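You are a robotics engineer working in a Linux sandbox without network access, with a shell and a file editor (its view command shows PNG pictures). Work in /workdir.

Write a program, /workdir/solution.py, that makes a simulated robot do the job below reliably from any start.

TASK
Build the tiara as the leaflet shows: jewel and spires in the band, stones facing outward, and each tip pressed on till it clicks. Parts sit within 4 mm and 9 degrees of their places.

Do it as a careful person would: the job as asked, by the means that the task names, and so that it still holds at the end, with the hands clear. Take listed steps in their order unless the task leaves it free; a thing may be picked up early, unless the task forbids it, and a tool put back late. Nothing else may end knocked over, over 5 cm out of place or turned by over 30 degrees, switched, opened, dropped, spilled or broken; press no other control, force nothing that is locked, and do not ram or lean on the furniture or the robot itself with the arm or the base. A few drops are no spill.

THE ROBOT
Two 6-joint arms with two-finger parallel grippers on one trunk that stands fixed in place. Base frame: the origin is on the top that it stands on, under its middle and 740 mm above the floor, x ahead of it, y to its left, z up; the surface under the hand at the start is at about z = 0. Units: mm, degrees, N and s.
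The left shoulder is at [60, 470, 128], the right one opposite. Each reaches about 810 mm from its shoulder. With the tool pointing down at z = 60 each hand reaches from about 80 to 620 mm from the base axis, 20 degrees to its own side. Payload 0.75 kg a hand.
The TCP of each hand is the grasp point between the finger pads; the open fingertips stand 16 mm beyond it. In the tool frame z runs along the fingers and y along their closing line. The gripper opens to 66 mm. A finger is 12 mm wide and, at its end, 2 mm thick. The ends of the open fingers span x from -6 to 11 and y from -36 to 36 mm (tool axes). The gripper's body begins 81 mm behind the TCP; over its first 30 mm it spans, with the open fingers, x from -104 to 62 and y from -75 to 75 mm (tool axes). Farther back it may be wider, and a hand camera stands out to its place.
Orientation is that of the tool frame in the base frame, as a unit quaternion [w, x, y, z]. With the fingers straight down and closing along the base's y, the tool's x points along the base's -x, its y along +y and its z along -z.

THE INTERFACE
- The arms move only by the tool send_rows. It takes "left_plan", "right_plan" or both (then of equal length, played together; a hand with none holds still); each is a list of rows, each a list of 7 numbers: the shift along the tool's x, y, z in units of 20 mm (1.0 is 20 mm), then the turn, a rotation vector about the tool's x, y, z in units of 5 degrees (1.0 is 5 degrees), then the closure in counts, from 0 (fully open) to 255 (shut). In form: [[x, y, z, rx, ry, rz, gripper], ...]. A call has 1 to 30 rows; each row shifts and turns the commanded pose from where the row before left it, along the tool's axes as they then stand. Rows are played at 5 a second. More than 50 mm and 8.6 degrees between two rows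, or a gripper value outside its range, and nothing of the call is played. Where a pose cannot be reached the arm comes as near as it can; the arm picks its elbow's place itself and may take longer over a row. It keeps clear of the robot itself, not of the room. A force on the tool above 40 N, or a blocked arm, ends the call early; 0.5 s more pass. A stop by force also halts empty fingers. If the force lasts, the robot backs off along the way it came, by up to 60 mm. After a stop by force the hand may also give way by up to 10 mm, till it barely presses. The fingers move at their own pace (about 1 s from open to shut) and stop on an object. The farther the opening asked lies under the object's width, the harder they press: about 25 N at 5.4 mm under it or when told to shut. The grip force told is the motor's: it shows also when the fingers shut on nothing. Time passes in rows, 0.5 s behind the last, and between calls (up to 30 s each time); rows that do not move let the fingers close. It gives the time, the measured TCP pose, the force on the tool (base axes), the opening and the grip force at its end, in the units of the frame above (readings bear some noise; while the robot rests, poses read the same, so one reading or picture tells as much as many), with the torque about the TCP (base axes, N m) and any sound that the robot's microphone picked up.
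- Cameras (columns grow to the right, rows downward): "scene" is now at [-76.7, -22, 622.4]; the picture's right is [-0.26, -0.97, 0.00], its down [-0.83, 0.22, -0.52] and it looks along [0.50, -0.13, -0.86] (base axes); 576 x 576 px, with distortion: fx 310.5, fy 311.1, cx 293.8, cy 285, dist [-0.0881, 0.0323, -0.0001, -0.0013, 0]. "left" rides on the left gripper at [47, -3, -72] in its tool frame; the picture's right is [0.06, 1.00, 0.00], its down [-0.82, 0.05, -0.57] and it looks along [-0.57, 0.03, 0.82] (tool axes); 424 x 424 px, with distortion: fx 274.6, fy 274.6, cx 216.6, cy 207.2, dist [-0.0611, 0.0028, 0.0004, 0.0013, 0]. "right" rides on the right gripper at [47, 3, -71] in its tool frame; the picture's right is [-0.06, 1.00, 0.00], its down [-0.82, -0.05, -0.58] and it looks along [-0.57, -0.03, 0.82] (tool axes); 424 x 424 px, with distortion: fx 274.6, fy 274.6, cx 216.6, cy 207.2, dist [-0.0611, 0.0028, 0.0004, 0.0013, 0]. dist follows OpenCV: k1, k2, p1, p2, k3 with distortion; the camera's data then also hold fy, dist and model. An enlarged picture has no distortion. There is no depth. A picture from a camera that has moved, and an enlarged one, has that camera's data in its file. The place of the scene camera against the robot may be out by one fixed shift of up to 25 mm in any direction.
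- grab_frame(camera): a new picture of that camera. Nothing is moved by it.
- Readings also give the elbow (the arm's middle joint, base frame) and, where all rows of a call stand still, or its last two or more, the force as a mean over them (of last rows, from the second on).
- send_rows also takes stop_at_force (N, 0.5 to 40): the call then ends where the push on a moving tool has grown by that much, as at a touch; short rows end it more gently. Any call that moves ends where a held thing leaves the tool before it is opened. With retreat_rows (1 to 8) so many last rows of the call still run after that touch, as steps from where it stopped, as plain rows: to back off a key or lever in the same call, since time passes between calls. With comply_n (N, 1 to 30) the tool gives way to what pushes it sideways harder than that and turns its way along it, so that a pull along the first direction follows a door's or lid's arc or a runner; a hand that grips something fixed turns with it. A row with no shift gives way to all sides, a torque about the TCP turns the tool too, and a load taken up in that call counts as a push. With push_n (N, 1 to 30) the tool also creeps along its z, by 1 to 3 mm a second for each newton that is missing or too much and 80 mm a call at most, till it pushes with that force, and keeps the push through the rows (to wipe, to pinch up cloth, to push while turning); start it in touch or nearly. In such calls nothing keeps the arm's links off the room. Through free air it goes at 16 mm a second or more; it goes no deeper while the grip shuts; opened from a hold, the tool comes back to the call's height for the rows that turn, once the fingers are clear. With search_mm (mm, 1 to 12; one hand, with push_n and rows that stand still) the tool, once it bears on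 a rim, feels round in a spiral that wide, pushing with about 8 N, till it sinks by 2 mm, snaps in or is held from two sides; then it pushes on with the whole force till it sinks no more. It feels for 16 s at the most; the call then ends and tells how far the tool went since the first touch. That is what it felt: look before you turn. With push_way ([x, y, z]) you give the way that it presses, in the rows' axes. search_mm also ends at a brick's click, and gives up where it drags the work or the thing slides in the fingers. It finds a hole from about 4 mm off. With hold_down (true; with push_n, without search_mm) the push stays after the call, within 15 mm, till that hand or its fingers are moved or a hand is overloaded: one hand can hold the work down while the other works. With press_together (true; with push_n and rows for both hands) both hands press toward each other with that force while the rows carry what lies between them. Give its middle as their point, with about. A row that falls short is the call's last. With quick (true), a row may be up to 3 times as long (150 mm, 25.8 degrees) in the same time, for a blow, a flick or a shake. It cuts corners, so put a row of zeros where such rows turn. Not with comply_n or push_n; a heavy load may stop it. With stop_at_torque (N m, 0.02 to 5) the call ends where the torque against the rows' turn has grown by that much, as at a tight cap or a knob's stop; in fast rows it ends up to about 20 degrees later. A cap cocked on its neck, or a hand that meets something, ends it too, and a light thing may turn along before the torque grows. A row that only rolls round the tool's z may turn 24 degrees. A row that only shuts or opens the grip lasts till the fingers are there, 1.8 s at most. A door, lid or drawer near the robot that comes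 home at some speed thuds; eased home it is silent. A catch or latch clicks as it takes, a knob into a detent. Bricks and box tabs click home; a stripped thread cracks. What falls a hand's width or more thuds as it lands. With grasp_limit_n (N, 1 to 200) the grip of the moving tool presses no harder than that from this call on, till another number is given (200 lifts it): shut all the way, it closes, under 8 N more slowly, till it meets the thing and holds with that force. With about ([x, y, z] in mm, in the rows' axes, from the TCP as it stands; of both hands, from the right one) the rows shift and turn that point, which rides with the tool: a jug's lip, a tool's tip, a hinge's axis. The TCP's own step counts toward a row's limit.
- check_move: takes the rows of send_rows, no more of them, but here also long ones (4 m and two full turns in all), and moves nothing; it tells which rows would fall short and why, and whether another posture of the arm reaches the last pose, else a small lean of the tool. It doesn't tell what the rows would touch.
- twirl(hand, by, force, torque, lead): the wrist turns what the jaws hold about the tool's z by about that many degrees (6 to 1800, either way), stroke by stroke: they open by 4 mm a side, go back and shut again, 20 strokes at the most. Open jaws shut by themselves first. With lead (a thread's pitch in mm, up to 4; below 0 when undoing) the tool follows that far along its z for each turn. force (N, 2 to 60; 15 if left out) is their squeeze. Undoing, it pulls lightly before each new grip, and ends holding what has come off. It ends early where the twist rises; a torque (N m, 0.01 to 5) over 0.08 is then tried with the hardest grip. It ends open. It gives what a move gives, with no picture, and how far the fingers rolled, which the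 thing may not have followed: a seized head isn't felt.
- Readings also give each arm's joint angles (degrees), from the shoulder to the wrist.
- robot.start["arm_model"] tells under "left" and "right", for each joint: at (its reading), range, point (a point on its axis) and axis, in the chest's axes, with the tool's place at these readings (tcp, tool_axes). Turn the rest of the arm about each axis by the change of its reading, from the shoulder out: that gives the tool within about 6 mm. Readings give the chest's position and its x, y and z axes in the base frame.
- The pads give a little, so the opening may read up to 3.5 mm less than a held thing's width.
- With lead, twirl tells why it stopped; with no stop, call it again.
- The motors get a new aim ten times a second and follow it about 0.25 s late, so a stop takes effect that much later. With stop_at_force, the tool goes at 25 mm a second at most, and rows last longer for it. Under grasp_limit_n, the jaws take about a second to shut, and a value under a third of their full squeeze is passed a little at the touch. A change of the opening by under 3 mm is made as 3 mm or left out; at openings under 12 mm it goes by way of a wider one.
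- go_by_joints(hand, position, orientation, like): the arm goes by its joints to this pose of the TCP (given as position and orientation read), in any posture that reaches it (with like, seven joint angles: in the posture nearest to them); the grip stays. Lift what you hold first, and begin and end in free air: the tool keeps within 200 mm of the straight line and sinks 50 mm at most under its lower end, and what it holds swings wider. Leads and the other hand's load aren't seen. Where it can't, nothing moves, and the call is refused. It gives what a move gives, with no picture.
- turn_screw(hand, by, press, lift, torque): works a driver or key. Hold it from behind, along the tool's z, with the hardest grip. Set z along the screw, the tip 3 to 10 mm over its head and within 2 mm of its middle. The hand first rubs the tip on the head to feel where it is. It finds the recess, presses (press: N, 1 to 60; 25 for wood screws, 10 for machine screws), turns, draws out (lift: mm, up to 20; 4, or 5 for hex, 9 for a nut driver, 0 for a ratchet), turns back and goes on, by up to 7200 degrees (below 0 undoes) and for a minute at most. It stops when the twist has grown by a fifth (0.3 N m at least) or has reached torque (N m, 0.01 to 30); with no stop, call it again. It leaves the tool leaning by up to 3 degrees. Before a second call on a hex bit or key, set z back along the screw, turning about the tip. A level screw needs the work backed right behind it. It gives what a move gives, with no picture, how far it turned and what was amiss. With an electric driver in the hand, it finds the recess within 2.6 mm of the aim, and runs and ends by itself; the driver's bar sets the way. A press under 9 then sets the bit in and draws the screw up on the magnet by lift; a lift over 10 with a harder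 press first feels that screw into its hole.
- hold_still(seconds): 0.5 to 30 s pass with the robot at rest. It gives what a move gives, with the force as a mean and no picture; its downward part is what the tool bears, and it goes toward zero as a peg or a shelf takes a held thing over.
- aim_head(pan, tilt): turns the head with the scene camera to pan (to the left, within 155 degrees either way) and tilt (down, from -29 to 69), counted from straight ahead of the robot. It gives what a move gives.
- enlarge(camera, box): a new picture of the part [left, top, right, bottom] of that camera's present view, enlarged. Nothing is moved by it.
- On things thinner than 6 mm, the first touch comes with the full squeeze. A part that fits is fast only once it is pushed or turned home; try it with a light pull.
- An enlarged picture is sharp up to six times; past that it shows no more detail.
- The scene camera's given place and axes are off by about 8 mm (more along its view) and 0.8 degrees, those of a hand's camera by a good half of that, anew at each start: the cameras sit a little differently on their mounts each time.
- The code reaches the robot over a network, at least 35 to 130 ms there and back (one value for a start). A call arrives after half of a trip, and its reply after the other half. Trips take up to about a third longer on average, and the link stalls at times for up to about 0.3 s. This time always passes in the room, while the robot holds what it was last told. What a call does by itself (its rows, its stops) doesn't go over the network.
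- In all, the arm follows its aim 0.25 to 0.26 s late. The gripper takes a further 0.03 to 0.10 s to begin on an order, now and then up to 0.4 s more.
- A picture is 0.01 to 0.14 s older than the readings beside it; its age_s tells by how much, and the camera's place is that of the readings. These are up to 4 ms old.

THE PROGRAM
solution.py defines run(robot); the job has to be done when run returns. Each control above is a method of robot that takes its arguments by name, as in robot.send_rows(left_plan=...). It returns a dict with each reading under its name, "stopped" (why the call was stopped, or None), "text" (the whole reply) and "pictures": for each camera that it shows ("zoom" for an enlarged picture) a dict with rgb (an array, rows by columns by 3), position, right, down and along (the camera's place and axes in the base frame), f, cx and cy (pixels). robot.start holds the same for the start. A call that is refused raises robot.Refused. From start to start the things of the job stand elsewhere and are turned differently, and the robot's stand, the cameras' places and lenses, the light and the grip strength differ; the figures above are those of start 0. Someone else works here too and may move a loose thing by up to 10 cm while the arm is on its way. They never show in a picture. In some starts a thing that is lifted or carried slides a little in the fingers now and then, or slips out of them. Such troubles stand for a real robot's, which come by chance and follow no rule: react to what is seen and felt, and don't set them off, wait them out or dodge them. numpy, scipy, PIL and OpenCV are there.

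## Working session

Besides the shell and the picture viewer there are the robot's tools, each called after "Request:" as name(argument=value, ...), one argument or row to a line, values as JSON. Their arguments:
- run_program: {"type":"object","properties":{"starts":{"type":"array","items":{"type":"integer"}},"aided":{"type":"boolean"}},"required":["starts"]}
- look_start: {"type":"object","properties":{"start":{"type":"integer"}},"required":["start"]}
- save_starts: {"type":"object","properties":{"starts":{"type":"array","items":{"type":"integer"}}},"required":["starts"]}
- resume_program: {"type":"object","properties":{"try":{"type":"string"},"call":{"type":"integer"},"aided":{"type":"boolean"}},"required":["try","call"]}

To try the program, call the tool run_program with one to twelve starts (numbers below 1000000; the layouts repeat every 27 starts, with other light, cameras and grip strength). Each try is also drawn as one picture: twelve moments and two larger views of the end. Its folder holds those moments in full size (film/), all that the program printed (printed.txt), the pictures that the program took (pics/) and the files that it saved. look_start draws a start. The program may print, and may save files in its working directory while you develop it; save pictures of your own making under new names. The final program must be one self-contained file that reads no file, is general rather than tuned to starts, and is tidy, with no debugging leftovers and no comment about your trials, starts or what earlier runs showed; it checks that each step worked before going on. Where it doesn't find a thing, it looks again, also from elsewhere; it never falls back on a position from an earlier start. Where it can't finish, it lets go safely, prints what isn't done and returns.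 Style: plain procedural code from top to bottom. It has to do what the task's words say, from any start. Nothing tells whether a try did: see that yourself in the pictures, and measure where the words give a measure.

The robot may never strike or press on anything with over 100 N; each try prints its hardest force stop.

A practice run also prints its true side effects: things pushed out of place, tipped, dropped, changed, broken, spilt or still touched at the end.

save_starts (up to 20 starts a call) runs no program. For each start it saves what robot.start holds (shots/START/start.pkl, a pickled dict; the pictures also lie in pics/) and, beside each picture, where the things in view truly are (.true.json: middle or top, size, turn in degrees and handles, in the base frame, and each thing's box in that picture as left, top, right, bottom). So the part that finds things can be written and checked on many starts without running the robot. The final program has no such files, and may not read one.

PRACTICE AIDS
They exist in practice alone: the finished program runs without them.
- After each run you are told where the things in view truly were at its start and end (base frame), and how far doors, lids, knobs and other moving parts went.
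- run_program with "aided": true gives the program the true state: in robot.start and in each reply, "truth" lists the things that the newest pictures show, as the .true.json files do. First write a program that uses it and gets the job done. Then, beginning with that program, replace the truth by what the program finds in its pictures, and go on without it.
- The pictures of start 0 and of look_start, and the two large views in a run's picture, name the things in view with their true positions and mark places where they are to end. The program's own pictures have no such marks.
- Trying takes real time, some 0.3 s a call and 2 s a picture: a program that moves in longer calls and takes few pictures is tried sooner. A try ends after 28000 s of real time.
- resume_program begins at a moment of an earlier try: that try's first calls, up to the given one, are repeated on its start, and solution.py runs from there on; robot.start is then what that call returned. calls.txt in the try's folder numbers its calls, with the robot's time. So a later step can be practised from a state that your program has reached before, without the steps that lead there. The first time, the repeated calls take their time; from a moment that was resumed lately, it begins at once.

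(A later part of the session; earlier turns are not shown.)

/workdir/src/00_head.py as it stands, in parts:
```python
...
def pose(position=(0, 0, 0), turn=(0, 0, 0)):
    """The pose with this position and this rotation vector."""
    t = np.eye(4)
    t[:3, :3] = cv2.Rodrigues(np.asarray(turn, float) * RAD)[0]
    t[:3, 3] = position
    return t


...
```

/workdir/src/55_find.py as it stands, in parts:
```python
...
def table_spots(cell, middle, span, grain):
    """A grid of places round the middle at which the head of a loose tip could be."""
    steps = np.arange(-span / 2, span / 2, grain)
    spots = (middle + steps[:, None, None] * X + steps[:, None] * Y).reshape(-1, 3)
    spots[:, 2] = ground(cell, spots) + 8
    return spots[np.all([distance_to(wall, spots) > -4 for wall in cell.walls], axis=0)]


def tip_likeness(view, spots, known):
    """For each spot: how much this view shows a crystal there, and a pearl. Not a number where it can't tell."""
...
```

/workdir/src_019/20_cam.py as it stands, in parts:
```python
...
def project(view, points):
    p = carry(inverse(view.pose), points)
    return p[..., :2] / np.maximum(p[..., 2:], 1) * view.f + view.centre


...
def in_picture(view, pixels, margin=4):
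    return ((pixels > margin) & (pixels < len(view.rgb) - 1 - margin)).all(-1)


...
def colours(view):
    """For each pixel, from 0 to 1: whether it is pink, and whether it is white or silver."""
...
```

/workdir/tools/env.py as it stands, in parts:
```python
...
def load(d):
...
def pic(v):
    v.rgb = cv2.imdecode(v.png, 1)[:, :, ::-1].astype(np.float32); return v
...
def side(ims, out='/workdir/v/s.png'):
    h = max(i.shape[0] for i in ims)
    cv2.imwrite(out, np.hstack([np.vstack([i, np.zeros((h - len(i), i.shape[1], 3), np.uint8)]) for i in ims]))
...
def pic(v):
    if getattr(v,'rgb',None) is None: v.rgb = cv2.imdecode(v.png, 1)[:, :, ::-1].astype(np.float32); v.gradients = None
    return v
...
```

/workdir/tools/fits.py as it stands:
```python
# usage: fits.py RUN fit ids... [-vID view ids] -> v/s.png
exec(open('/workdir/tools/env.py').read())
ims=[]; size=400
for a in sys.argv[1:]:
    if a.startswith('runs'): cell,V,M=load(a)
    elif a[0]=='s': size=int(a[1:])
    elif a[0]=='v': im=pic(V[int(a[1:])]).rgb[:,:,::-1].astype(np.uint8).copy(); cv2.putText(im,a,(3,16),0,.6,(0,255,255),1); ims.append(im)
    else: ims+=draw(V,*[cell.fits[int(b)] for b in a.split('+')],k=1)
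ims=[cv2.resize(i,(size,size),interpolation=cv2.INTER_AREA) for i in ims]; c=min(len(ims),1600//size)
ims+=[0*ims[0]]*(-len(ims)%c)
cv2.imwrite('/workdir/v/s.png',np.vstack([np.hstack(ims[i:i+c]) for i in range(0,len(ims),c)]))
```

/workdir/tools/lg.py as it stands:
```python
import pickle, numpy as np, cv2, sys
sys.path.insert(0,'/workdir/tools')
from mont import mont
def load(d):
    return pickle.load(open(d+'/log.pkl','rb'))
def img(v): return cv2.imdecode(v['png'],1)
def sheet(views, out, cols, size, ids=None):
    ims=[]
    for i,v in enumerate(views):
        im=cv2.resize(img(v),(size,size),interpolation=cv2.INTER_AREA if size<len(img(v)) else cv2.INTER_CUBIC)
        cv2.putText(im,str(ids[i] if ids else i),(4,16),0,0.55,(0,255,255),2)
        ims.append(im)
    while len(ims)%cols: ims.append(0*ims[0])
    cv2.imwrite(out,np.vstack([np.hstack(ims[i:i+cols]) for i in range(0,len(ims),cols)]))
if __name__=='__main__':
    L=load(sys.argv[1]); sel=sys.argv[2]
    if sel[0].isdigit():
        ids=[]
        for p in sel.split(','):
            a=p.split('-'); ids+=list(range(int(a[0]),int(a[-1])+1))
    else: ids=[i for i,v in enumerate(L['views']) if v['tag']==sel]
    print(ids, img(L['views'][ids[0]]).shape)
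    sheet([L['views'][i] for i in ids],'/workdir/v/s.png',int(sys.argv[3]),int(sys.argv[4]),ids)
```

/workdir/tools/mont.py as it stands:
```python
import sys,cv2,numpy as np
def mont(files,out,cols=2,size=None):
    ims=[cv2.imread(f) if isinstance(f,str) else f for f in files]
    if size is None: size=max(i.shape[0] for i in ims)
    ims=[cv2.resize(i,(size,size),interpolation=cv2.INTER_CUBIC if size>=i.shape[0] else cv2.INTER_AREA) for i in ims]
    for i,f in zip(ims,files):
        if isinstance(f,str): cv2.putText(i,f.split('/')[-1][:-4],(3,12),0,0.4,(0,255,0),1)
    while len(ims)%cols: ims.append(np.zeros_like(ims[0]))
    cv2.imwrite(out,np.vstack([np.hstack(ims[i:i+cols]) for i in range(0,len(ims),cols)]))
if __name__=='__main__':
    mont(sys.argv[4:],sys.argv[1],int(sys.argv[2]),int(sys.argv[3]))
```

```bash
cd /workdir; cp -r src src_020; grep -n "TROUBLE\|STOP\|LACK\|PLAN\|PULL\|PERCHED\|LYING\|REFUSED\|SHORT" runs/020_start41/notes.txt | cut -c1-190; tail -1 runs/020_start41/notes.txt
```

```text
139:[114 v78] PLAN crystal tip right ease 3.6 opening 20 lean [15, 0] [ 375.14 -286.46    7.11] [205.5    7.79   6.84]
143:[120 v81] PLAN crystal tip right ease 5.0 opening 24 lean [14, 14] [ 367.4  -281.35    0.35] [ 287.3 -393.8    8. ]
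150:[140 v84] PLAN band right ease 5.0 opening 26 lean [0, 0] [ 331.89 -146.55    8.08] [ 328.17 -180.45    8.1 ]
158:[168 v91] PLAN front jewel right ease 4.4 opening 22 lean [25, 24] [268.58  73.68  10.2 ] [ 250.11 -202.1    12.33]
211:[250 v124] PLAN tallest spire right ease 4.3 opening 16 lean [35, 35] [269.42 118.69   9.96] [ 257.46 -201.22   12.87]
229:[283 v136] PLAN tall spire right ease 4.0 opening 16 lean [45, 45] [405.12  71.7   10.12] [ 269.79 -225.82   12.83]
247:[320 v148] PLAN tall spire left ease 3.6 opening 16 lean [44, 45] [405.61 118.46  10.06] [ 255.41 -174.31   12.87]
266:[360 v161] PLAN medium spire right ease 5.0 opening 16 lean [25, 25] [335.85  21.43  10.18] [ 290.6  -244.53   12.68]
285:[396 v174] PLAN medium spire left ease 3.4 opening 16 lean [55, 55] [335.62  73.27  10.34] [ 263.41 -146.45   12.79]
314:[452 v193] PLAN short spire right ease 5.0 opening 16 lean [15, 15] [266.07  20.94  10.11] [ 315.56 -252.66   12.45]
338:[496 v209] PLAN short spire right ease 3.8 opening 16 lean [0, 0] [333.09 -25.15  10.16] [ 281.   -125.68   12.62]
366:[543 v227] PLAN shortest spire right ease 2.1 opening 16 lean [25, 25] [334.06 117.63  10.15] [ 342.94 -251.39   12.42]
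389:[587 v242] PLAN shortest spire right ease 5.0 opening 16 lean [0, 0] [264.9  -23.65  10.11] [ 304.41 -112.87   12.82]
440:[680 v309] PLAN crystal tip right ease 3.6 opening 24 lean [37, 51] [ 486.16 -322.9     7.12] [ 257.14 -200.53   93.42]
466:[722 v321] PLAN crystal tip right ease 3.6 opening 24 lean [37, 51] [ 295.03 -399.75   15.19] [ 289.57 -242.84   71.37]
468:[729 v324] TROUBLE the crystal tip is not where it was
500:[790 v382] PLAN crystal tip right ease 5.0 opening 24 lean [15, 14] [ 429.14 -305.52    8.32] [ 289.7  -242.82   71.2 ]
503:[796 v385] TROUBLE the crystal tip is not where it was
535:[857 v443] PLAN crystal tip right ease 5.0 opening 24 lean [0, 2] [ 287.56 -391.5     8.22] [ 289.63 -242.83   71.19]
559:[895 v455] PULL 155.68406378271948 153.57167229477577 0.09003141009644722
578:[914 v464] PULL 174.7467427237442 172.5069981092114 0.1166359349504642
597:[937 v473] PULL 145.95125093553756 147.61595882766255 0.05426920635467525
616:[960 v482] PULL 190.59133070604034 190.10459269400258 0.284072962755074
635:[982 v491] PULL 181.34530728685186 182.8854999857065 0.1586817770519744
659:[1011 v503] PULL 132.7196541325488 133.69484124917318 0.15042972672750565
660:[1011 v503] TROUBLE the crystal tip does not go onto its pin
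693:[1079 v561] PLAN crystal tip right ease 5.0 opening 24 lean [25, 24] [ 287.67 -390.95    8.31] [ 289.48 -242.96   71.31]
717:[1115 v573] PULL 218.15770054408569 218.44923309532408 0.19610554984534723
741:[1144 v585] PULL 227.85551783321256 231.45176546651385 0.11626052717189239
760:[1165 v594] PULL 220.21830404353844 221.2332137417602 -0.01533208934966801
784:[1191 v606] PULL 233.98146702492596 233.03538861414484 -0.05420613186944756
788:[1195 v609] TROUBLE the crystal tip is not held as it was
821:[1263 v667] PLAN crystal tip right ease 5.0 opening 19 lean [15, 14] [ 288.37 -390.74    8.35] [ 288.96 -243.02   71.3 ]
845:[1302 v679] PULL 242.82387276126025 241.5830638533798 0.11790339878096745
869:[1329 v691] PULL 238.04492331711714 238.2742249379366 0.023349223976595113
873:[1333 v694] TROUBLE the crystal tip is not held as it was
906:[1401 v752] PLAN crystal tip right ease 5.0 opening 24 lean [25, 24] [ 289.2  -390.08    8.23] [ 289.28 -243.19   71.37]
930:[1434 v764] PULL 237.35079552100285 237.2328324457824 0.09914305340518048
934:[1438 v767] TROUBLE the crystal tip is not held as it was
967:[1506 v825] PLAN crystal tip right ease 5.0 opening 19 lean [25, 24] [ 289.51 -389.52    8.35] [ 289.11 -243.05   71.25]
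976:[1526 v831] TROUBLE the crystal tip is not held as it was
1009:[1594 v889] PLAN crystal tip right ease 3.1 opening 24 lean [29, 59] [ 296.75 -397.9    15.14] [ 289.19 -243.02   71.27]
1011:[1600 v892] TROUBLE the crystal tip is not where it was
real 1684 s
```

```bash
cd /workdir && grep -n "TROUBLE\|STOP\|LACK\|PLAN.*tip\|PULL\|PERCHED\|LYING\|REFUSED\|SHORT" runs/020_start42/notes.txt | cut -c1-190; tail -1 runs/020_start42/notes.txt; export OMP_NUM_THREADS=1; python tools/presses.py p runs/020_start*
```

```text
136:[114 v78] LACK [] [0, 1]
166:[198 v127] LACK [] [0, 1]
457:[749 v352] LACK [] [0, 1]
485:[835 v403] LACK [] [0, 2]
486:[835 v403] PLAN crystal tip right ease 2.7 opening 24 lean [37, 51] [  96.39 -213.03    6.93] [ 202.1  -126.76   93.15]
512:[874 v415] PLAN crystal tip right ease 2.8 opening 24 lean [29, 59] [ 205.06 -238.25   14.67] [ 244.52 -160.75   71.17]
542:[924 v430] PLAN crystal tip right ease 5.0 opening 24 lean [14, 15] [ 223.86 -292.4    15.01] [ 342.8  -326.01   14.92]
549:[944 v433] PLAN crystal tip right ease 4.0 opening 24 lean [45, 44] [ 342.8  -326.01   14.92] [195.01 -73.43  71.33]
573:[982 v445] PULL 158.51214086794755 159.0862782795898 0.0031623667989109094
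597:[1010 v457] PULL 160.25066775006366 155.0526661043122 0.28487752565378344
618:[1034 v466] PLAN crystal tip right ease 5.0 opening 24 lean [15, 15] [ 161.59 -318.37   15.07] [ 342.8  -326.01   14.92]
625:[1052 v469] PLAN crystal tip right ease 4.0 opening 24 lean [45, 43] [ 342.8  -326.01   14.92] [ 297.73 -155.82   53.06]
651:[1090 v481] PLAN crystal tip right ease 5.0 opening 24 lean [14, 15] [  83.99 -120.32    7.04] [ 342.8  -326.01   14.92]
658:[1108 v484] PLAN crystal tip right ease 4.0 opening 24 lean [45, 44] [ 342.8  -326.01   14.92] [227.69 -30.13  53.29]
684:[1147 v496] PLAN pearl tip right ease 5.0 opening 24 lean [15, 15] [ 400.5  -324.67   -0.48] [ 219.93 -147.83   81.12]
714:[1190 v508] PULL 186.65871675539648 328.75938481992716 4.8708077962251775
719:[1194 v511] TROUBLE the pearl tip has slid too far in the fingers
742:[1262 v569] LACK [] [0, 1]
760:[1348 v620] LACK [] [0, 2]
761:[1348 v620] PLAN pearl tip right ease 5.0 opening 24 lean [15, 14] [ 396.26 -323.61   -0.35] [ 219.37 -147.95   81.38]
788:[1386 v632] PLAN pearl tip right ease 5.0 opening 24 lean [14, 15] [ 246.48 -421.07   -1.47] [ 193.79 -100.16   81.65]
819:[1435 v647] TROUBLE no pearl tip was found
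837:[1498 v705] LACK [] [0, 1]
851:[1584 v756] LACK [] [0, 2]
852:[1584 v756] TROUBLE no pearl tip was found
870:[1644 v814] LACK [] [0, 1]
884:[1730 v865] LACK [] [0, 2]
885:[1730 v865] TROUBLE no pearl tip was found
903:[1790 v923] LACK [] [0, 1]
917:[1876 v974] LACK [] [0, 2]
935:[1933 v1029] LACK [] [0, 1]
949:[2019 v1080] LACK [] [0, 2]
967:[2076 v1135] LACK [] [0, 1]
981:[2162 v1186] LACK [] [0, 2]
999:[2219 v1241] LACK [] [0, 1]
1013:[2305 v1292] LACK [] [0, 2]
real 2487 s
== runs/020_start33
602 crystal R 15 n1 (-0.4 -0.2) |  0.2  0.9 6.1 F 5 | 6.0 5.8 5.2 4.0 3.8 3.2 2.8 0.3 SNAP 28
643 crystal R 59 n1 (-0.4  0.1) |  2.2  1.3 6.8 F 5 | 6.7 6.6 6.6 6.5 6.6 5.7 FAIL
668 crystal R 59 n2 ( 0.4 -0.1) |  0.8  1.0 6.7 F 4 | 6.5 5.5 5.2 4.9 3.8 2.5 0.1 SNAP 24
758 crystal R 59 n1 ( 0.2  0.2) |  0.9  1.1 7.4 F 4 | 6.8 6.4 5.6 5.1 4.6 3.6 1.1 SNAP 24
840 crystal R 59 n1 (-0.1 -0.1) | -0.4  1.0 6.9 F 4 | 6.7 6.0 5.0 4.1 3.2 0.4 SNAP 20
904 crystal R 59 n2 (-0.1  0.3) | -0.3  0.1 6.7 F 4 | 6.5 4.9 4.7 4.5 3.2 -0.3 SNAP 20
946 pearl   R 14 n1 ( 0.2 -0.5) | -0.1 -0.2 5.7 F 5 | 5.4 4.9 4.4 3.7 3.5 2.6 0.4 SNAP 24
986 pearl   R 24 n1 (-0.5  0.1) |  0.6  0.1 6.1 F 5 | 6.0 5.5 5.2 5.0 4.1 3.4 0.1 SNAP 24
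1027 pearl   R 24 n1 (-0.0 -0.2) |  0.2  1.0 6.5 F 5 | 6.1 5.5 5.1 4.8 4.3 3.8 0.2 SNAP 24
1109 pearl   R 15 n3 ( 0.2 -0.0) | -0.1  1.1 6.0 F 6 | 5.5 5.4 5.2 4.9 3.8 3.5 2.3 -0.3 SNAP 28

== runs/020_start34
678 crystal R 51 n1 ( 0.2  0.3) | -0.2  0.0 5.9 F 6 | 5.7 5.2 4.7 3.7 3.2 0.4 SNAP 20
725 crystal R 51 n2 (-0.2 -0.6) | -0.7  1.2 6.1 F 3 | 6.1 6.2 5.8 5.4 4.0 0.9 SNAP 20
789 crystal R 44 n1 (-0.1  0.2) |  0.3  0.4 6.5 F 6 | 6.0 5.8 5.6 5.3 4.0 3.5 1.1 SNAP 24
855 crystal R 44 n1 ( 0.2 -0.0) |  1.3  1.0 7.2 F-3 | 6.8 5.4 5.1 4.6 4.3 3.3 2.5 -0.4 SNAP 28
918 crystal R 44 n1 ( 0.6 -0.4) |  1.2  0.8 6.9 F 6 | 7.0 6.7 6.8 5.0 4.2 3.4 0.7 SNAP 24
978 pearl   R 14 n3 ( 0.3 -0.2) | -0.5 -0.4 6.4 F 2 | 6.3 6.2 6.2 6.1 6.2 6.2 FAIL
1000 pearl   R 14 n1 (-0.1  0.3) |  1.3  0.3 6.0 F 6 | 6.4 6.2 5.9 5.1 5.0 3.9 2.9 0.6 SNAP 28
1042 pearl   R 14 n1 (-0.3  0.2) |  1.9  0.8 6.0 F 4 | 6.2 5.5 5.2 4.3 4.1 3.2 -0.4 SNAP 24
1085 pearl   R 14 n1 ( 0.5  0.2) |  0.9  0.2 5.8 F 5 | 5.7 5.6 5.4 5.1 5.1 4.3 2.8 -0.2 SNAP 28
1130 pearl   R 51 n1 (-0.1 -0.2) |  0.9  1.2 6.3 F 4 | 6.3 5.6 5.1 4.8 4.0 3.3 0.0 SNAP 24

== runs/020_start39
688 crystal R 51 n2 (-0.0 -0.4) | -0.2  0.8 7.1 F 6 | 6.7 6.1 5.1 4.9 3.8 3.0 0.4 SNAP 24
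734 crystal R 51 n2 (-0.3 -0.4) | -0.0  0.7 6.3 F 4 | 6.0 5.5 5.2 4.3 3.5 3.0 0.1 SNAP 24
776 crystal R 51 n1 ( 0.4 -0.0) |  1.1 -0.7 6.7 F 3 | 6.7 6.1 5.2 4.4 3.7 3.4 0.5 SNAP 24
849 crystal R 44 n1 ( 0.1  0.5) |  0.2  0.1 5.6 F 4 | 5.7 5.2 4.7 4.2 3.2 2.1 -0.6 SNAP 24
920 crystal R 44 n1 ( 0.3  0.2) |  0.3  1.5 7.2 F 4 | 6.7 5.6 5.4 4.9 4.7 3.4 2.8 0.0 SNAP 28
960 pearl   R 24 n1 (-0.4  0.2) |  0.2  0.7 6.4 F 7 | 5.9 5.3 5.1 5.0 3.9 3.0 0.0 SNAP 24
1004 pearl   R 14 n1 ( 0.1 -0.0) |  2.0  1.0 6.3 F 6 | 6.3 6.2 6.3 6.3 6.1 6.1 FAIL
1025 pearl   R 14 n1 ( 0.3 -0.1) |  0.4  0.8 6.1 F 4 | 5.8 5.6 5.5 4.5 4.0 3.6 3.1 0.3 SNAP 28
1066 pearl   R 14 n1 (-0.0 -0.5) | -0.0  0.1 5.8 F 4 | 5.8 5.6 5.3 5.2 4.7 3.5 2.9 -0.2 SNAP 28
1131 pearl   R 51 n1 (-0.7  0.2) |  0.2  0.2 6.5 F 5 | 6.5 6.0 5.4 4.9 4.1 3.3 0.1 SNAP 24

== runs/020_start41
709 crystal R 51 n1 (-0.5 -0.2) |  0.7  1.4 6.7 F 4 | 6.7 6.1 5.4 3.9 3.5 2.8 0.2 SNAP 24
885 crystal R 2 n1 (-0.5 -0.1) |  2.4  2.5 7.5 F 8 | 7.6 7.5 7.5 7.5 7.5 7.5 FAIL
904 crystal R 2 n1 ( 0.1  0.6) |  1.4  3.7 7.4 F 8 | 7.6 7.5 7.4 7.4 7.4 7.5 FAIL
927 crystal R 2 n1 ( 0.0  0.3) |  2.4  0.9 7.7 F 9 | 7.9 7.9 7.9 7.6 7.4 7.4 FAIL
950 crystal R 2 n1 (-0.5  0.2) |  1.4  2.0 7.8 F 1 | 7.7 7.8 7.7 7.5 7.5 7.4 FAIL
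972 crystal R 2 n1 ( 0.4  0.3) |  1.4 -0.5 7.5 F 7 | 7.4 7.6 7.6 7.6 7.5 7.4 FAIL
1001 crystal R 2 n2 (-0.2 -0.0) |  0.8  1.3 7.9 F 8 | 8.0 8.0 7.8 7.7 8.0 8.0 FAIL
1105 crystal R 24 n1 ( 0.4 -0.1) | -0.1  0.8 7.3 F 8 | 7.4 7.4 7.3 7.3 7.3 7.3 FAIL
1134 crystal R 24 n2 (-0.1 -0.2) |  1.3  1.1 7.6 F 7 | 7.7 7.7 7.6 7.7 7.4 7.4 FAIL
1155 crystal R 24 n1 ( 0.2 -0.1) |  0.7  1.7 7.8 F 9 | 7.6 7.4 7.5 7.3 7.4 7.3 FAIL
1181 crystal R 24 n2 (-0.5 -0.0) |  1.4  0.9 7.7 F10 | 8.0 8.0 7.9 7.8 7.8 7.9 FAIL
1292 crystal R 14 n1 ( 0.4 -0.2) |  1.1  2.1 7.6 F 7 | 7.6 7.5 7.5 7.4 7.5 7.5 FAIL
1319 crystal R 14 n2 (-0.4  0.0) |  0.5  1.5 7.4 F 7 | 7.4 7.5 7.5 7.4 7.2 7.4 FAIL
1424 crystal R 24 n1 ( 0.0 -0.1) |  1.2 -0.3 7.9 F 9 | 7.9 7.6 7.6 7.5 7.5 7.6 FAIL

== runs/020_start42
861 crystal R 51 n1 ( 0.1 -0.2) |  0.8  1.4 6.6 F 4 | 6.4 5.2 4.7 3.4 2.6 2.4 0.1 SNAP 24
912 crystal R 59 n2 ( 0.1  0.3) |  1.2  0.7 6.9 F 6 | 6.5 6.1 6.0 5.6 4.7 0.9 SNAP 20
972 crystal R 44 n1 (-0.5 -0.4) |  1.1  2.1 6.1 F 4 | 6.2 6.2 6.3 6.2 6.1 6.2 FAIL
1000 crystal R 44 n2 ( 0.1  0.4) |  2.1  1.2 5.7 F 4 | 5.8 5.7 5.6 5.6 5.7 5.8 FAIL
1021 crystal R 44 n1 ( 0.7  0.0) |  1.1 -0.1 6.4 F 5 | 5.9 5.4 5.1 4.6 3.2 2.6 0.1 SNAP 24
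1077 crystal R 43 n1 ( 0.4  0.2) |  1.0  0.1 6.4 F 5 | 6.9 6.0 5.2 4.3 3.6 2.7 0.1 SNAP 24
1134 crystal R 44 n1 (-0.6 -0.3) | -0.2  2.1 6.3 F 5 | 7.5 6.0 5.6 5.1 4.1 3.6 0.3 SNAP 24
1174 pearl   R 15 n1 ( 0.2  0.3) |  0.7  0.2 6.0 F 3 | 5.5 3.8 1.7 1.4 1.4 1.2 1.2 0.7 0.8 0.7 0.3 0.5 FAIL
1372 pearl   R 14 n1 (-0.1  0.2) |  0.5  1.1 6.2 F 6 | 6.6 5.8 5.3 5.3 5.0 4.3 3.5 0.4 SNAP 28
1422 pearl   R 15 n2 (-0.6 -0.2) | -0.6  0.3 6.3 F 5 | 6.0 5.2 4.6 3.6 3.4 3.3 0.1 SNAP 24

== runs/020_start43
632 crystal R 51 n1 ( 0.7 -0.0) |  0.4 -0.2 6.0 F 5 | 5.7 5.4 4.7 3.7 3.0 -0.0 SNAP 20
675 crystal R 59 n1 ( 0.2 -0.1) | -0.2 -0.1 6.4 F 4 | 6.2 5.7 5.3 5.2 3.6 3.1 0.2 SNAP 24
717 crystal R 59 n1 ( 0.1  0.2) |  0.8  1.0 7.3 F 4 | 6.2 5.5 4.9 4.7 2.7 -0.2 SNAP 20
777 crystal R 44 n1 (-0.4 -0.5) | -0.6 -0.5 6.8 F 4 | 5.9 5.6 5.1 4.6 3.7 2.4 -0.2 SNAP 24
842 crystal R 52 n1 (-0.3  0.6) | -0.4 -0.1 6.7 F-2 | 5.8 5.2 4.7 3.7 3.2 0.0 SNAP 20
890 pearl   R 14 n2 (-0.3  0.2) |  0.4  1.1 6.6 F 6 | 6.3 5.9 5.4 5.4 5.0 4.1 1.7 SNAP 24
931 pearl   R 15 n1 ( 0.1 -0.3) |  0.1 -0.1 6.2 F 5 | 5.5 5.1 4.1 4.0 3.3 3.2 0.0 SNAP 24
979 pearl   R 15 n2 (-0.1 -0.4) |  0.1  0.8 6.3 F 6 | 6.4 5.7 5.4 5.3 5.0 4.1 2.7 -0.1 SNAP 28
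1020 pearl   R 24 n1 (-0.3  0.4) | -0.5  1.2 6.0 F 5 | 6.1 6.1 5.9 5.9 5.7 5.7 FAIL
1048 pearl   R 24 n2 ( 0.5 -0.2) |  1.3  0.1 6.9 F-0 | 6.5 5.4 5.2 4.9 4.7 3.5 2.8 -0.1 SNAP 28
```

```bash
cd /workdir && export OMP_NUM_THREADS=1; sed -n '135,150p;464,470p;498,505p;533,548p' runs/020_start41/notes.txt | cut -c1-200; python tools/fits.py runs/020_start41 s400 v79 v80 v82 v83 v322 v323 v383 v384 v444 v445 v447 v448 v450 v451 v452 v326
```

```text
[114 v78] tip 0.66 [ 249.5 -523.     8. ]
[114 v78] rests 80 pearl tip [(0, -46, 99, 0.48), (149, -51, 85, 0.38), (150, -21, 75, 0.37), (89, 149, 53, 0.38), (90, 128, 47, 0.36)]
[114 v78] tip 0.56 [ 462.5 -379.     8. ]
[114 v78] SITE [ 328.17 -180.45    8.1 ] -165.0 5.49775316310382
[114 v78] PLAN crystal tip right ease 3.6 opening 20 lean [15, 0] [ 375.14 -286.46    7.11] [205.5    7.79   6.84]
[120 v81] again 0.61 crystal tip [ 366.57 -279.59    8.  ] [ 367.57 -281.59    7.23]
[120 v81] rests 81 crystal tip [(0, -7, 48, 0.38), (90, 148, 2, 0.26), (90, 91, -8, 0.23), (148, 141, -10, 0.23), (90, -27, -25, 0.2)]
[120 v81] again 0.45 crystal tip [ 366.57 -258.59   16.  ] [ 440.61 -312.38    7.18]
[120 v81] PLAN crystal tip right ease 5.0 opening 24 lean [14, 14] [ 367.4  -281.35    0.35] [ 287.3 -393.8    8. ]
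[127 v84] again 0.75 crystal tip [ 366.48 -279.36    8.  ] [ 367.48 -281.36    9.35]
[127 v84] rests 82 crystal tip [(0, 98, 48, 0.39), (149, 97, 46, 0.36), (149, 89, 21, 0.3), (90, 89, 4, 0.26), (89, 64, 2, 0.26)]
[130 v84] home_in 1 [-0.26  0.04  0.46]
[131 v84] at grasp err [-0.25  0.35  0.43  0.31 -0.16  0.09] F [2.1 1.5 2.9] w 23.9 0.1 q [ 38.  18. 109. -12.  64. 132.]
[132 v84] shut err [ 0.13  0.04 -0.05  0.22 -0.31  0.04] F [ 1.4 -0.1  5.2] w 12.7 25.7 q [ 38.  18. 109. -12.  64. 132.]
[138 v84] put down err [ 1.42  1.03 -0.38  0.19 -0.05  0.13] F [1.8 0.4 4.8] w 12.7 25.7 q [  10.    0.  133.   12.   60. -150.]
[140 v84] PLAN band right ease 5.0 opening 26 lean [0, 0] [ 331.89 -146.55    8.08] [ 328.17 -180.45    8.1 ]
[722 v321] fit 232 crystal tip views [318, 319, 320] n [165, 159, 138] score 0.49 moved [-0.12 -0.37  0.23 -0.36 -0.13  0.27] slack 0.37
[722 v321] SITS True [-0.12 -0.37  0.23 -0.36 -0.13  0.27]
[722 v321] PLAN crystal tip right ease 3.6 opening 24 lean [37, 51] [ 295.03 -399.75   15.19] [ 289.57 -242.84   71.37]
[729 v324] again 0.65 pearl tip [ 288.91 -394.16   16.  ] [ 271.78 -321.66   16.69]
[729 v324] TROUBLE the crystal tip is not where it was
[736 v328] cal right 705 840 rms 0.10 surprise 5.0 True
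[737 v329] cal None 707 728 rms 0.06 surprise 0.3 True
[790 v382] rests 251 pearl tip [(0, -46, 106, 0.49), (150, -21, 89, 0.39), (149, -52, 84, 0.38), (89, 149, 58, 0.39), (90, 177, 55, 0.37)]
[790 v382] tip 0.58 [ 462.5 -377.5    8. ]
[790 v382] PLAN crystal tip right ease 5.0 opening 24 lean [15, 14] [ 429.14 -305.52    8.32] [ 289.7  -242.82   71.2 ]
[796 v385] again 0.87 crystal tip [ 440.21 -311.52    8.  ] [ 440.45 -312.02    7.13]
[796 v385] rests 252 crystal tip [(92, 119, 97, 0.48), (89, -61, 14, 0.29), (0, -22, 0, 0.25), (89, -37, -4, 0.24), (149, 68, -7, 0.23)]
[796 v385] TROUBLE the crystal tip is not where it was
[803 v389] cal right 666 816 rms 0.09 surprise 3.6 True
[804 v390] cal None 708 728 rms 0.06 surprise 0.4 True
[857 v443] rests 271 pearl tip [(0, -45, 105, 0.49), (150, -21, 85, 0.38), (149, -52, 78, 0.37), (89, 148, 55, 0.39), (90, 177, 51, 0.37)]
[857 v443] tip 0.55 [ 462.5 -377.5    8. ]
[857 v443] PLAN crystal tip right ease 5.0 opening 24 lean [0, 2] [ 287.56 -391.5     8.22] [ 289.63 -242.83   71.19]
[863 v446] again 0.48 crystal tip [ 289.56 -390.58   16.  ] [ 287.56 -391.58   17.22]
[863 v446] rests 272 crystal tip [(0, -165, 65, 0.48), (90, 136, 17, 0.29), (90, 137, 15, 0.28), (148, 138, 12, 0.28), (90, 53, -4, 0.24)]
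[867 v446] home_in 2 [0.36 0.28 0.32]
[868 v446] at grasp err [ 0.67  0.45 -0.37  0.24 -0.28 -0.08] F [1.5 0.7 4.3] w 23.9 0.0 q [  19.   -8.  141.    1.   47. -149.]
[869 v446] shut err [-0.03  0.31 -0.47  0.18 -0.07 -0.07] F [0.  1.4 2.4] w 12.7 25.8 q [  19.   -8.  141.    1.   48. -149.]
[876 v449] fit 273 medium spire views [446, 447, 448] n [311, 236, 147] score 0.57 moved [-0.12  1.33 -0.22  1.86  0.31  0.02] slack 0.20
[876 v449] fit 274 crystal tip views [446, 447, 448] n [61, 94, 10] score 0.33 moved [-0.5   0.25  2.3   0.8   1.99 -0.06] slack 0.00
[876 v449] fit 275 crystal tip views [446, 447, 448] n [60, 84, 8] score 0.35 moved [-1.23  0.41  2.35  1.72  8.02 -0.49] slack 0.00
[876 v449] line up 0 [-0.31  1.22 17.04] tilt 7.6
[881 v449] home_in 4 [ 1.1  -0.01  0.36]
[884 v452] fit 276 medium spire views [449, 450, 451] n [311, 169, 172] score 0.52 moved [-0.12  0.75  0.01  0.58 -0.06 -0.87] slack 0.37
[884 v452] fit 277 crystal tip views [449, 450, 451] n [52, 91, 26] score 0.32 moved [ 0.4  -0.01 -0.01  0.1   0.3   0.02] slack 0.01
[884 v452] fit 278 crystal tip views [449, 450, 451] n [51, 91, 26] score 0.32 moved [0.4  0.13 0.01 0.79 0.79 0.1 ] slack 0.01
```

View /workdir/v/s.png

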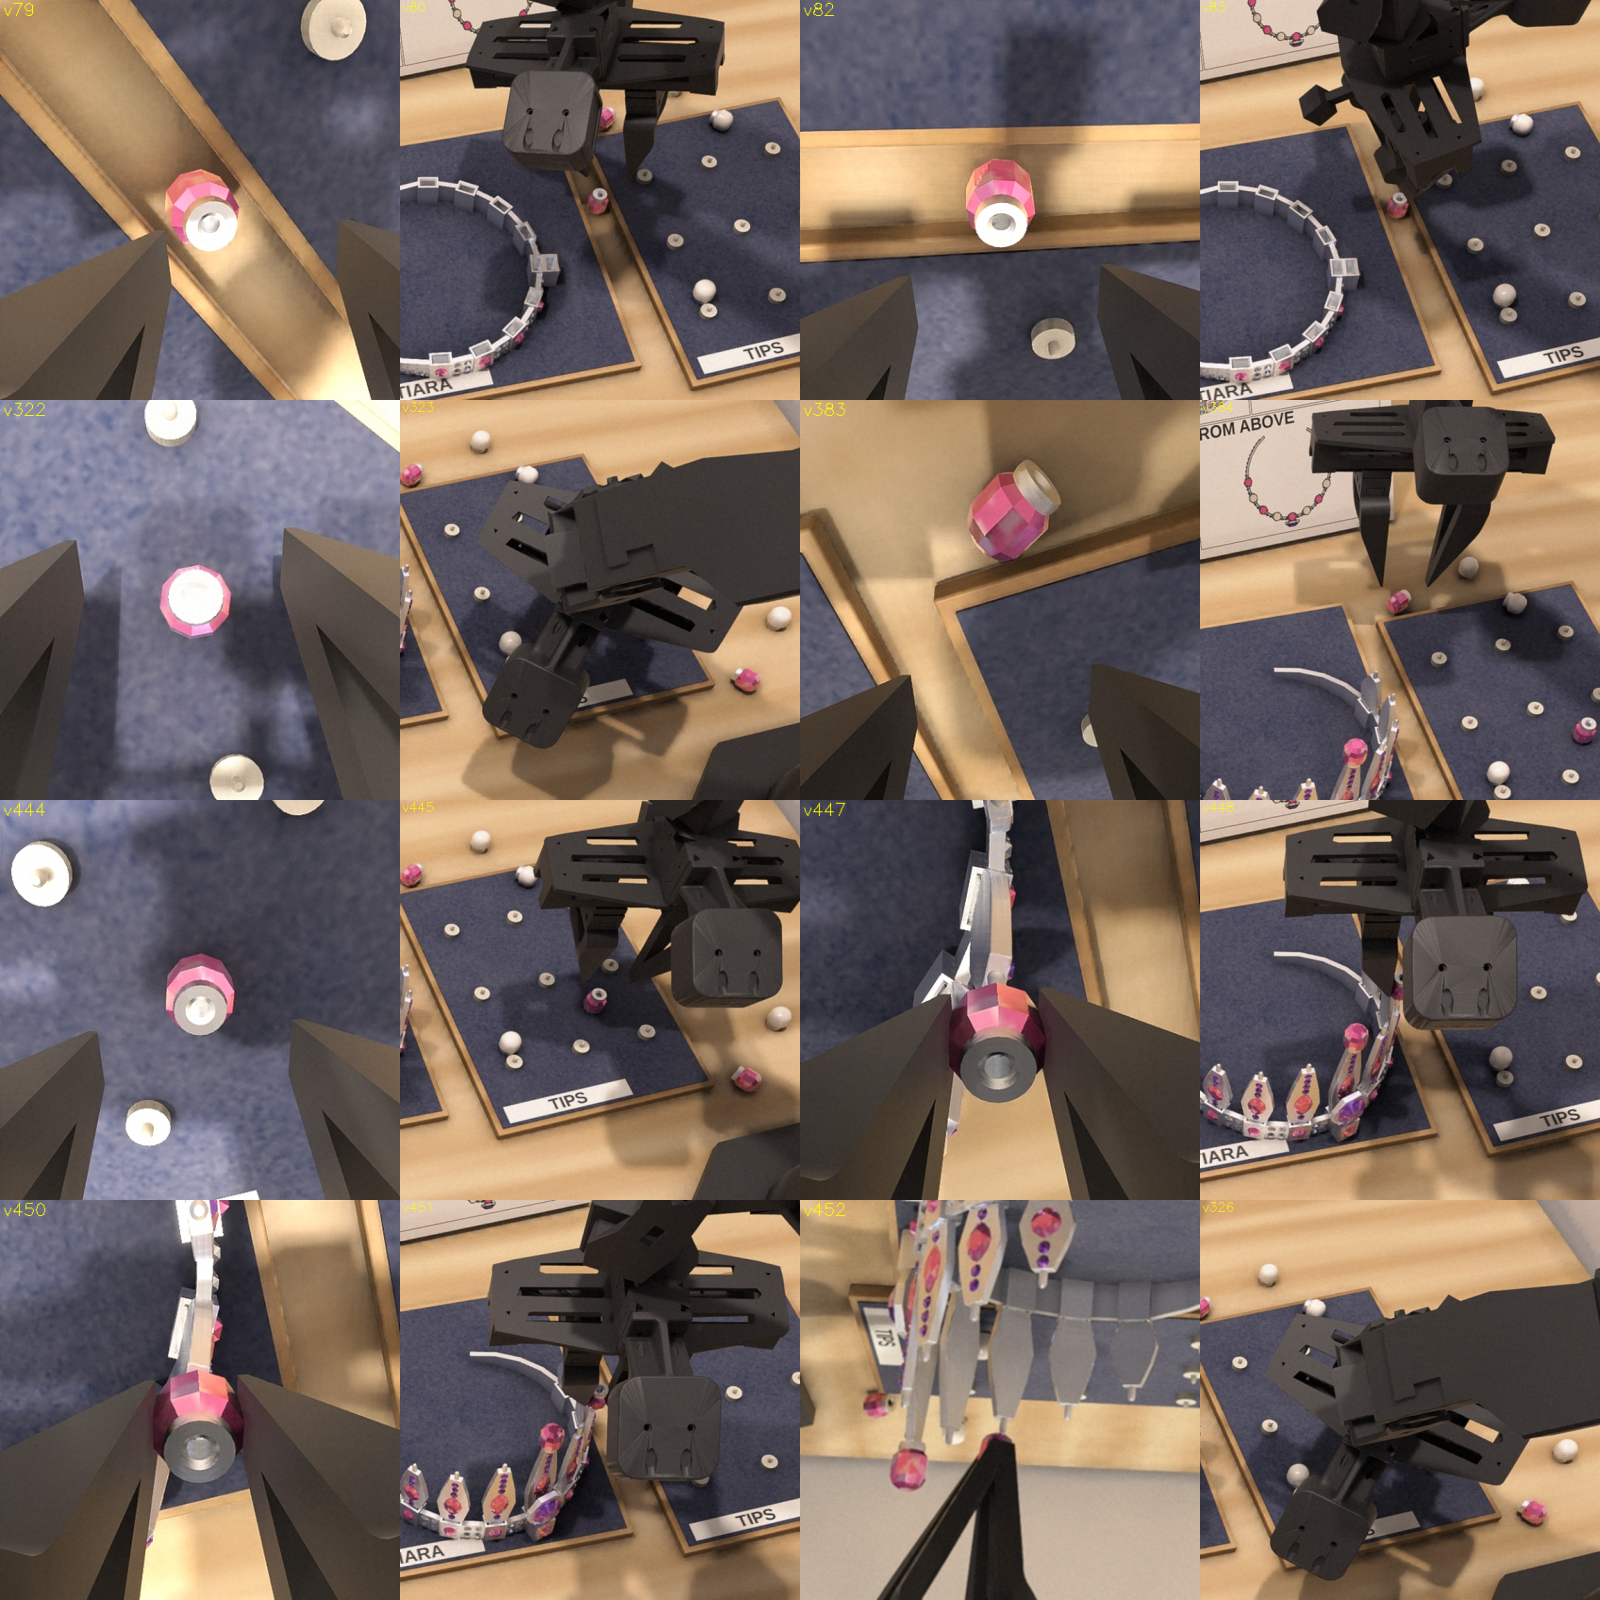

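```bash
cd /workdir && export OMP_NUM_THREADS=1; sed -n '118,166p;820,851p' runs/020_start42/notes.txt | grep "\] tip\|LACK"; python - <<'E'
exec(open('/workdir/tools/env.py').read())
cell,V,M=load('runs/020_start42')
vs=[v for v in V[650:756] if v.tag=='stock']
print([(v.index,v.arm and v.arm.name[0]) for v in vs])
E
python tools/lg.py runs/020_start42 657-665,711-719 6 266
```

```text
[114 v78] tip 0.93 [ 101. -223.    8.]
[114 v78] tip 0.91 [  93.5 -121.     8. ]
[114 v78] tip 0.89 [ 215. -235.   16.]
[114 v78] tip 0.74 [ 152. -322.   16.]
[114 v78] tip 0.71 [ 227. -283.   16.]
[114 v78] tip 0.61 [ 248.  -422.5    8. ]
[114 v78] tip 0.58 [ 402.5 -326.5    8. ]
[114 v78] tip 0.55 [ 156.5 -269.5   16. ]
[114 v78] LACK [] [0, 1]
[198 v127] tip 0.90 [ 101.  -221.5    8. ]
[198 v127] tip 0.85 [ 215. -235.   16.]
[198 v127] tip 0.76 [ 152. -322.   16.]
[198 v127] tip 0.74 [  92. -121.    8.]
[198 v127] tip 0.72 [ 227.  -284.5   16. ]
[198 v127] tip 0.64 [ 401. -325.    8.]
[198 v127] tip 0.49 [ 248.  -422.5    8. ]
[198 v127] tip 0.46 [ 155. -268.   16.]
[198 v127] LACK [] [0, 1]
[1498 v705] tip 0.56 [ 156.5 -269.5   16. ]
[1498 v705] LACK [] [0, 1]
[1584 v756] LACK [] [0, 2]
[(650, 'r'), (651, None), (652, None), (653, None), (654, None), (655, None), (656, None), (657, None), (658, None), (659, None), (660, None), (661, None), (662, None), (663, None), (664, None), (665, None), (666, None), (667, None), (668, None), (669, 'l'), (670, 'r'), (671, None), (672, 'l'), (673, 'r'), (674, None), (675, 'l'), (676, 'r'), (677, None), (678, 'l'), (679, 'r'), (680, None), (681, 'l'), (682, 'r'), (683, None), (684, 'l'), (685, 'r'), (686, None), (687, 'l'), (688, 'r'), (689, None), (690, 'l'), (691, 'r'), (692, None), (693, 'l'), (694, 'r'), (695, None), (696, 'l'), (697, 'r'), (698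, None), (699, 'l'), (700, 'r'), (701, None), (702, 'l'), (703, 'r'), (704, None), (705, 'l'), (706, 'l'), (707, 'l'), (708, 'l'), (709, 'l'), (710, 'l'), (711, 'l'), (712, 'r'), (713, 'r'), (714, 'r'), (715, 'r'), (716, 'r'), (717, 'r'), (718, 'r'), (719, 'r'), (720, 'r'), (721, 'l'), (722, 'r'), (723, None), (724, 'l'), (725, None), (726, 'l'), (727, 'r'), (728, None), (729, 'l'), (730, 'r'), (731, None), (732, 'l'), (733, 'r'), (734, None), (735, 'l'), (736, 'r'), (737, None), (738, 'l'), (739, 'r'), (740, None), (741, 'l'), (742, 'r'), (743, None), (744, 'l'), (745, 'r'), (746, None), (747, 'l'), (748, 'r'), (749, None), (750, 'l'), (751, 'r'), (752, None), (753, 'l'), (754, 'r'), (755, None)]
[657, 658, 659, 660, 661, 662, 663, 664, 665, 711, 712, 713, 714, 715, 716, 717, 718, 719] (576, 576, 3)
```

View /workdir/v/s.png

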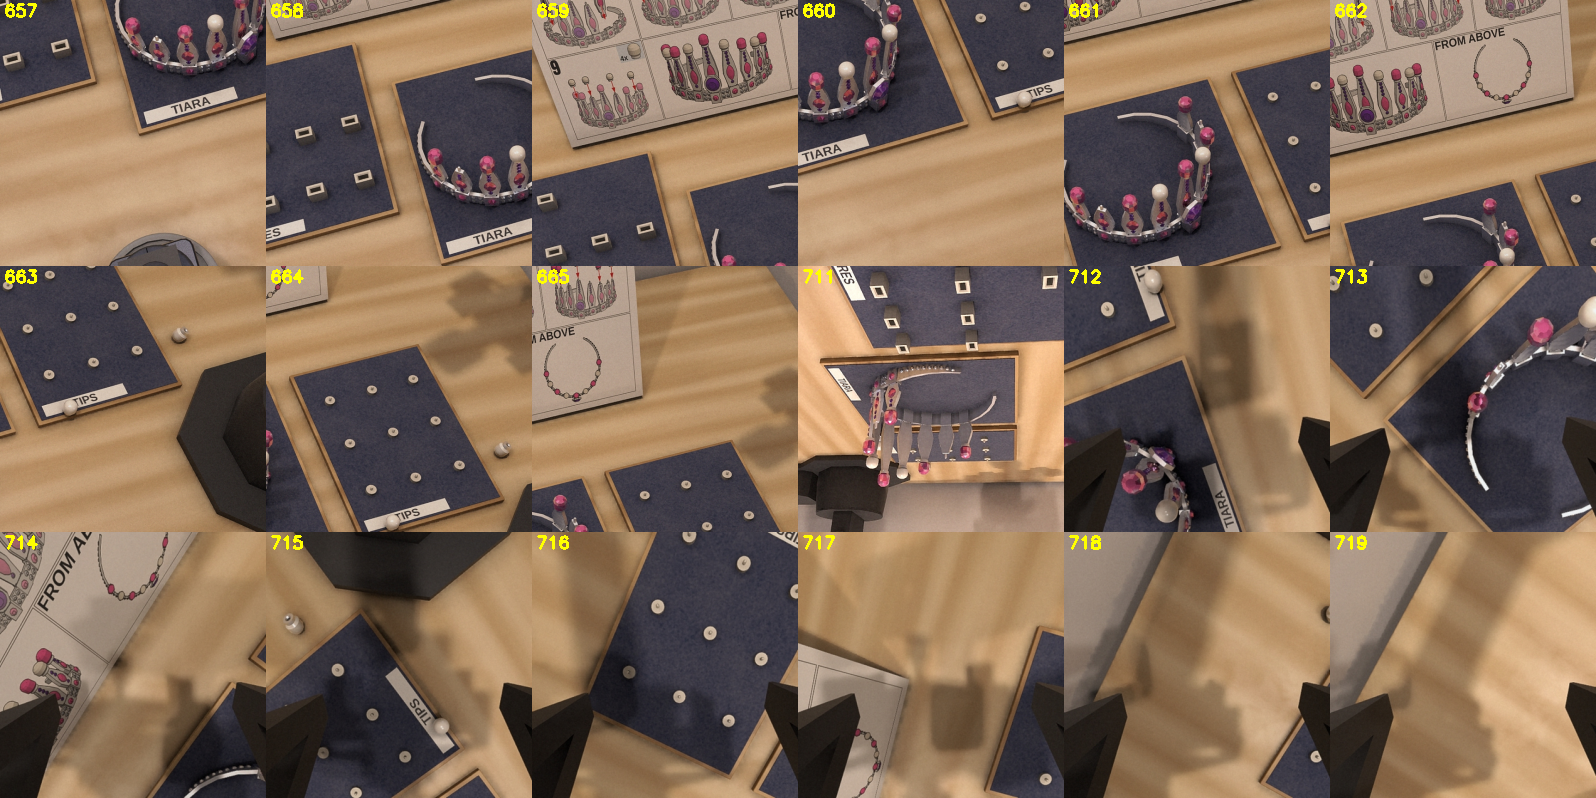

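```bash
cd /workdir && export OMP_NUM_THREADS=1; cat > t21.py <<'E'
exec(open('/workdir/tools/env.py').read())
cell,V,M=load('runs/020_start42')
ims=[]
for P in ([156.5,-269.5,16],[207,-421,8]):
  P=np.array(P,float)
  for i in [660,663,664,712,715]:
    v=pic(V[i]); px=project(v,P)
    if not in_picture(v,px,10): continue
    spots=table_spots(cell,P,16,1.0); L=tip_likeness(v,spots,[])
    k=np.nanargmax(L[:,1]) if np.isfinite(L).any() else 0
    r=7.3*v.f/np.linalg.norm(P-v.pose[:3,3])
    print(i,'r %.1f'%r,spots[k],L[k], v.wood)
    a=cv2.getRectSubPix(v.rgb,(int(r*5),int(r*5)),tuple(px)); c=cv2.getRectSubPix(colours(v)[...,1].astype(np.float32),(int(r*5),int(r*5)),tuple(px))
    ims.append(np.vstack([cv2.resize(a[...,::-1],(260,260),interpolation=cv2.INTER_CUBIC).clip(0,255),cv2.resize(c,(260,260))[...,None]*[255,255,255]]).astype(np.uint8))
side(ims[:6])
E
python t21.py
```

```text
660 r 15.7 [ 156.5 -269.5   16. ] [0.   0.59] (np.float64(-0.5075143624623346), np.float64(156.33333333333334))
663 r 15.3 [ 156.5 -268.5   16. ] [0.   0.55] (np.float64(-0.5075143624623346), np.float64(156.33333333333334))
664 r 15.3 [ 156.5 -269.5   16. ] [0.   0.57] (np.float64(-0.5075143624623346), np.float64(156.33333333333334))
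712 r 11.3 [ 154.5 -270.5   16. ] [0.   0.45] (np.float64(-0.6007738604289302), np.float64(136.66666666666666))
715 r 12.6 [ 153.5 -265.5   16. ] [0.   0.66] (np.float64(-0.6007738604289302), np.float64(136.66666666666666))
663 r 13.5 [ 206. -417.    8.] [0.   0.46] (np.float64(-0.5075143624623346), np.float64(156.33333333333334))
664 r 13.5 [ 206. -417.    8.] [0.   0.45] (np.float64(-0.5075143624623346), np.float64(156.33333333333334))
715 r 11.1 [ 207. -421.    8.] [0.   0.42] (np.float64(-0.6007738604289302), np.float64(136.66666666666666))
```

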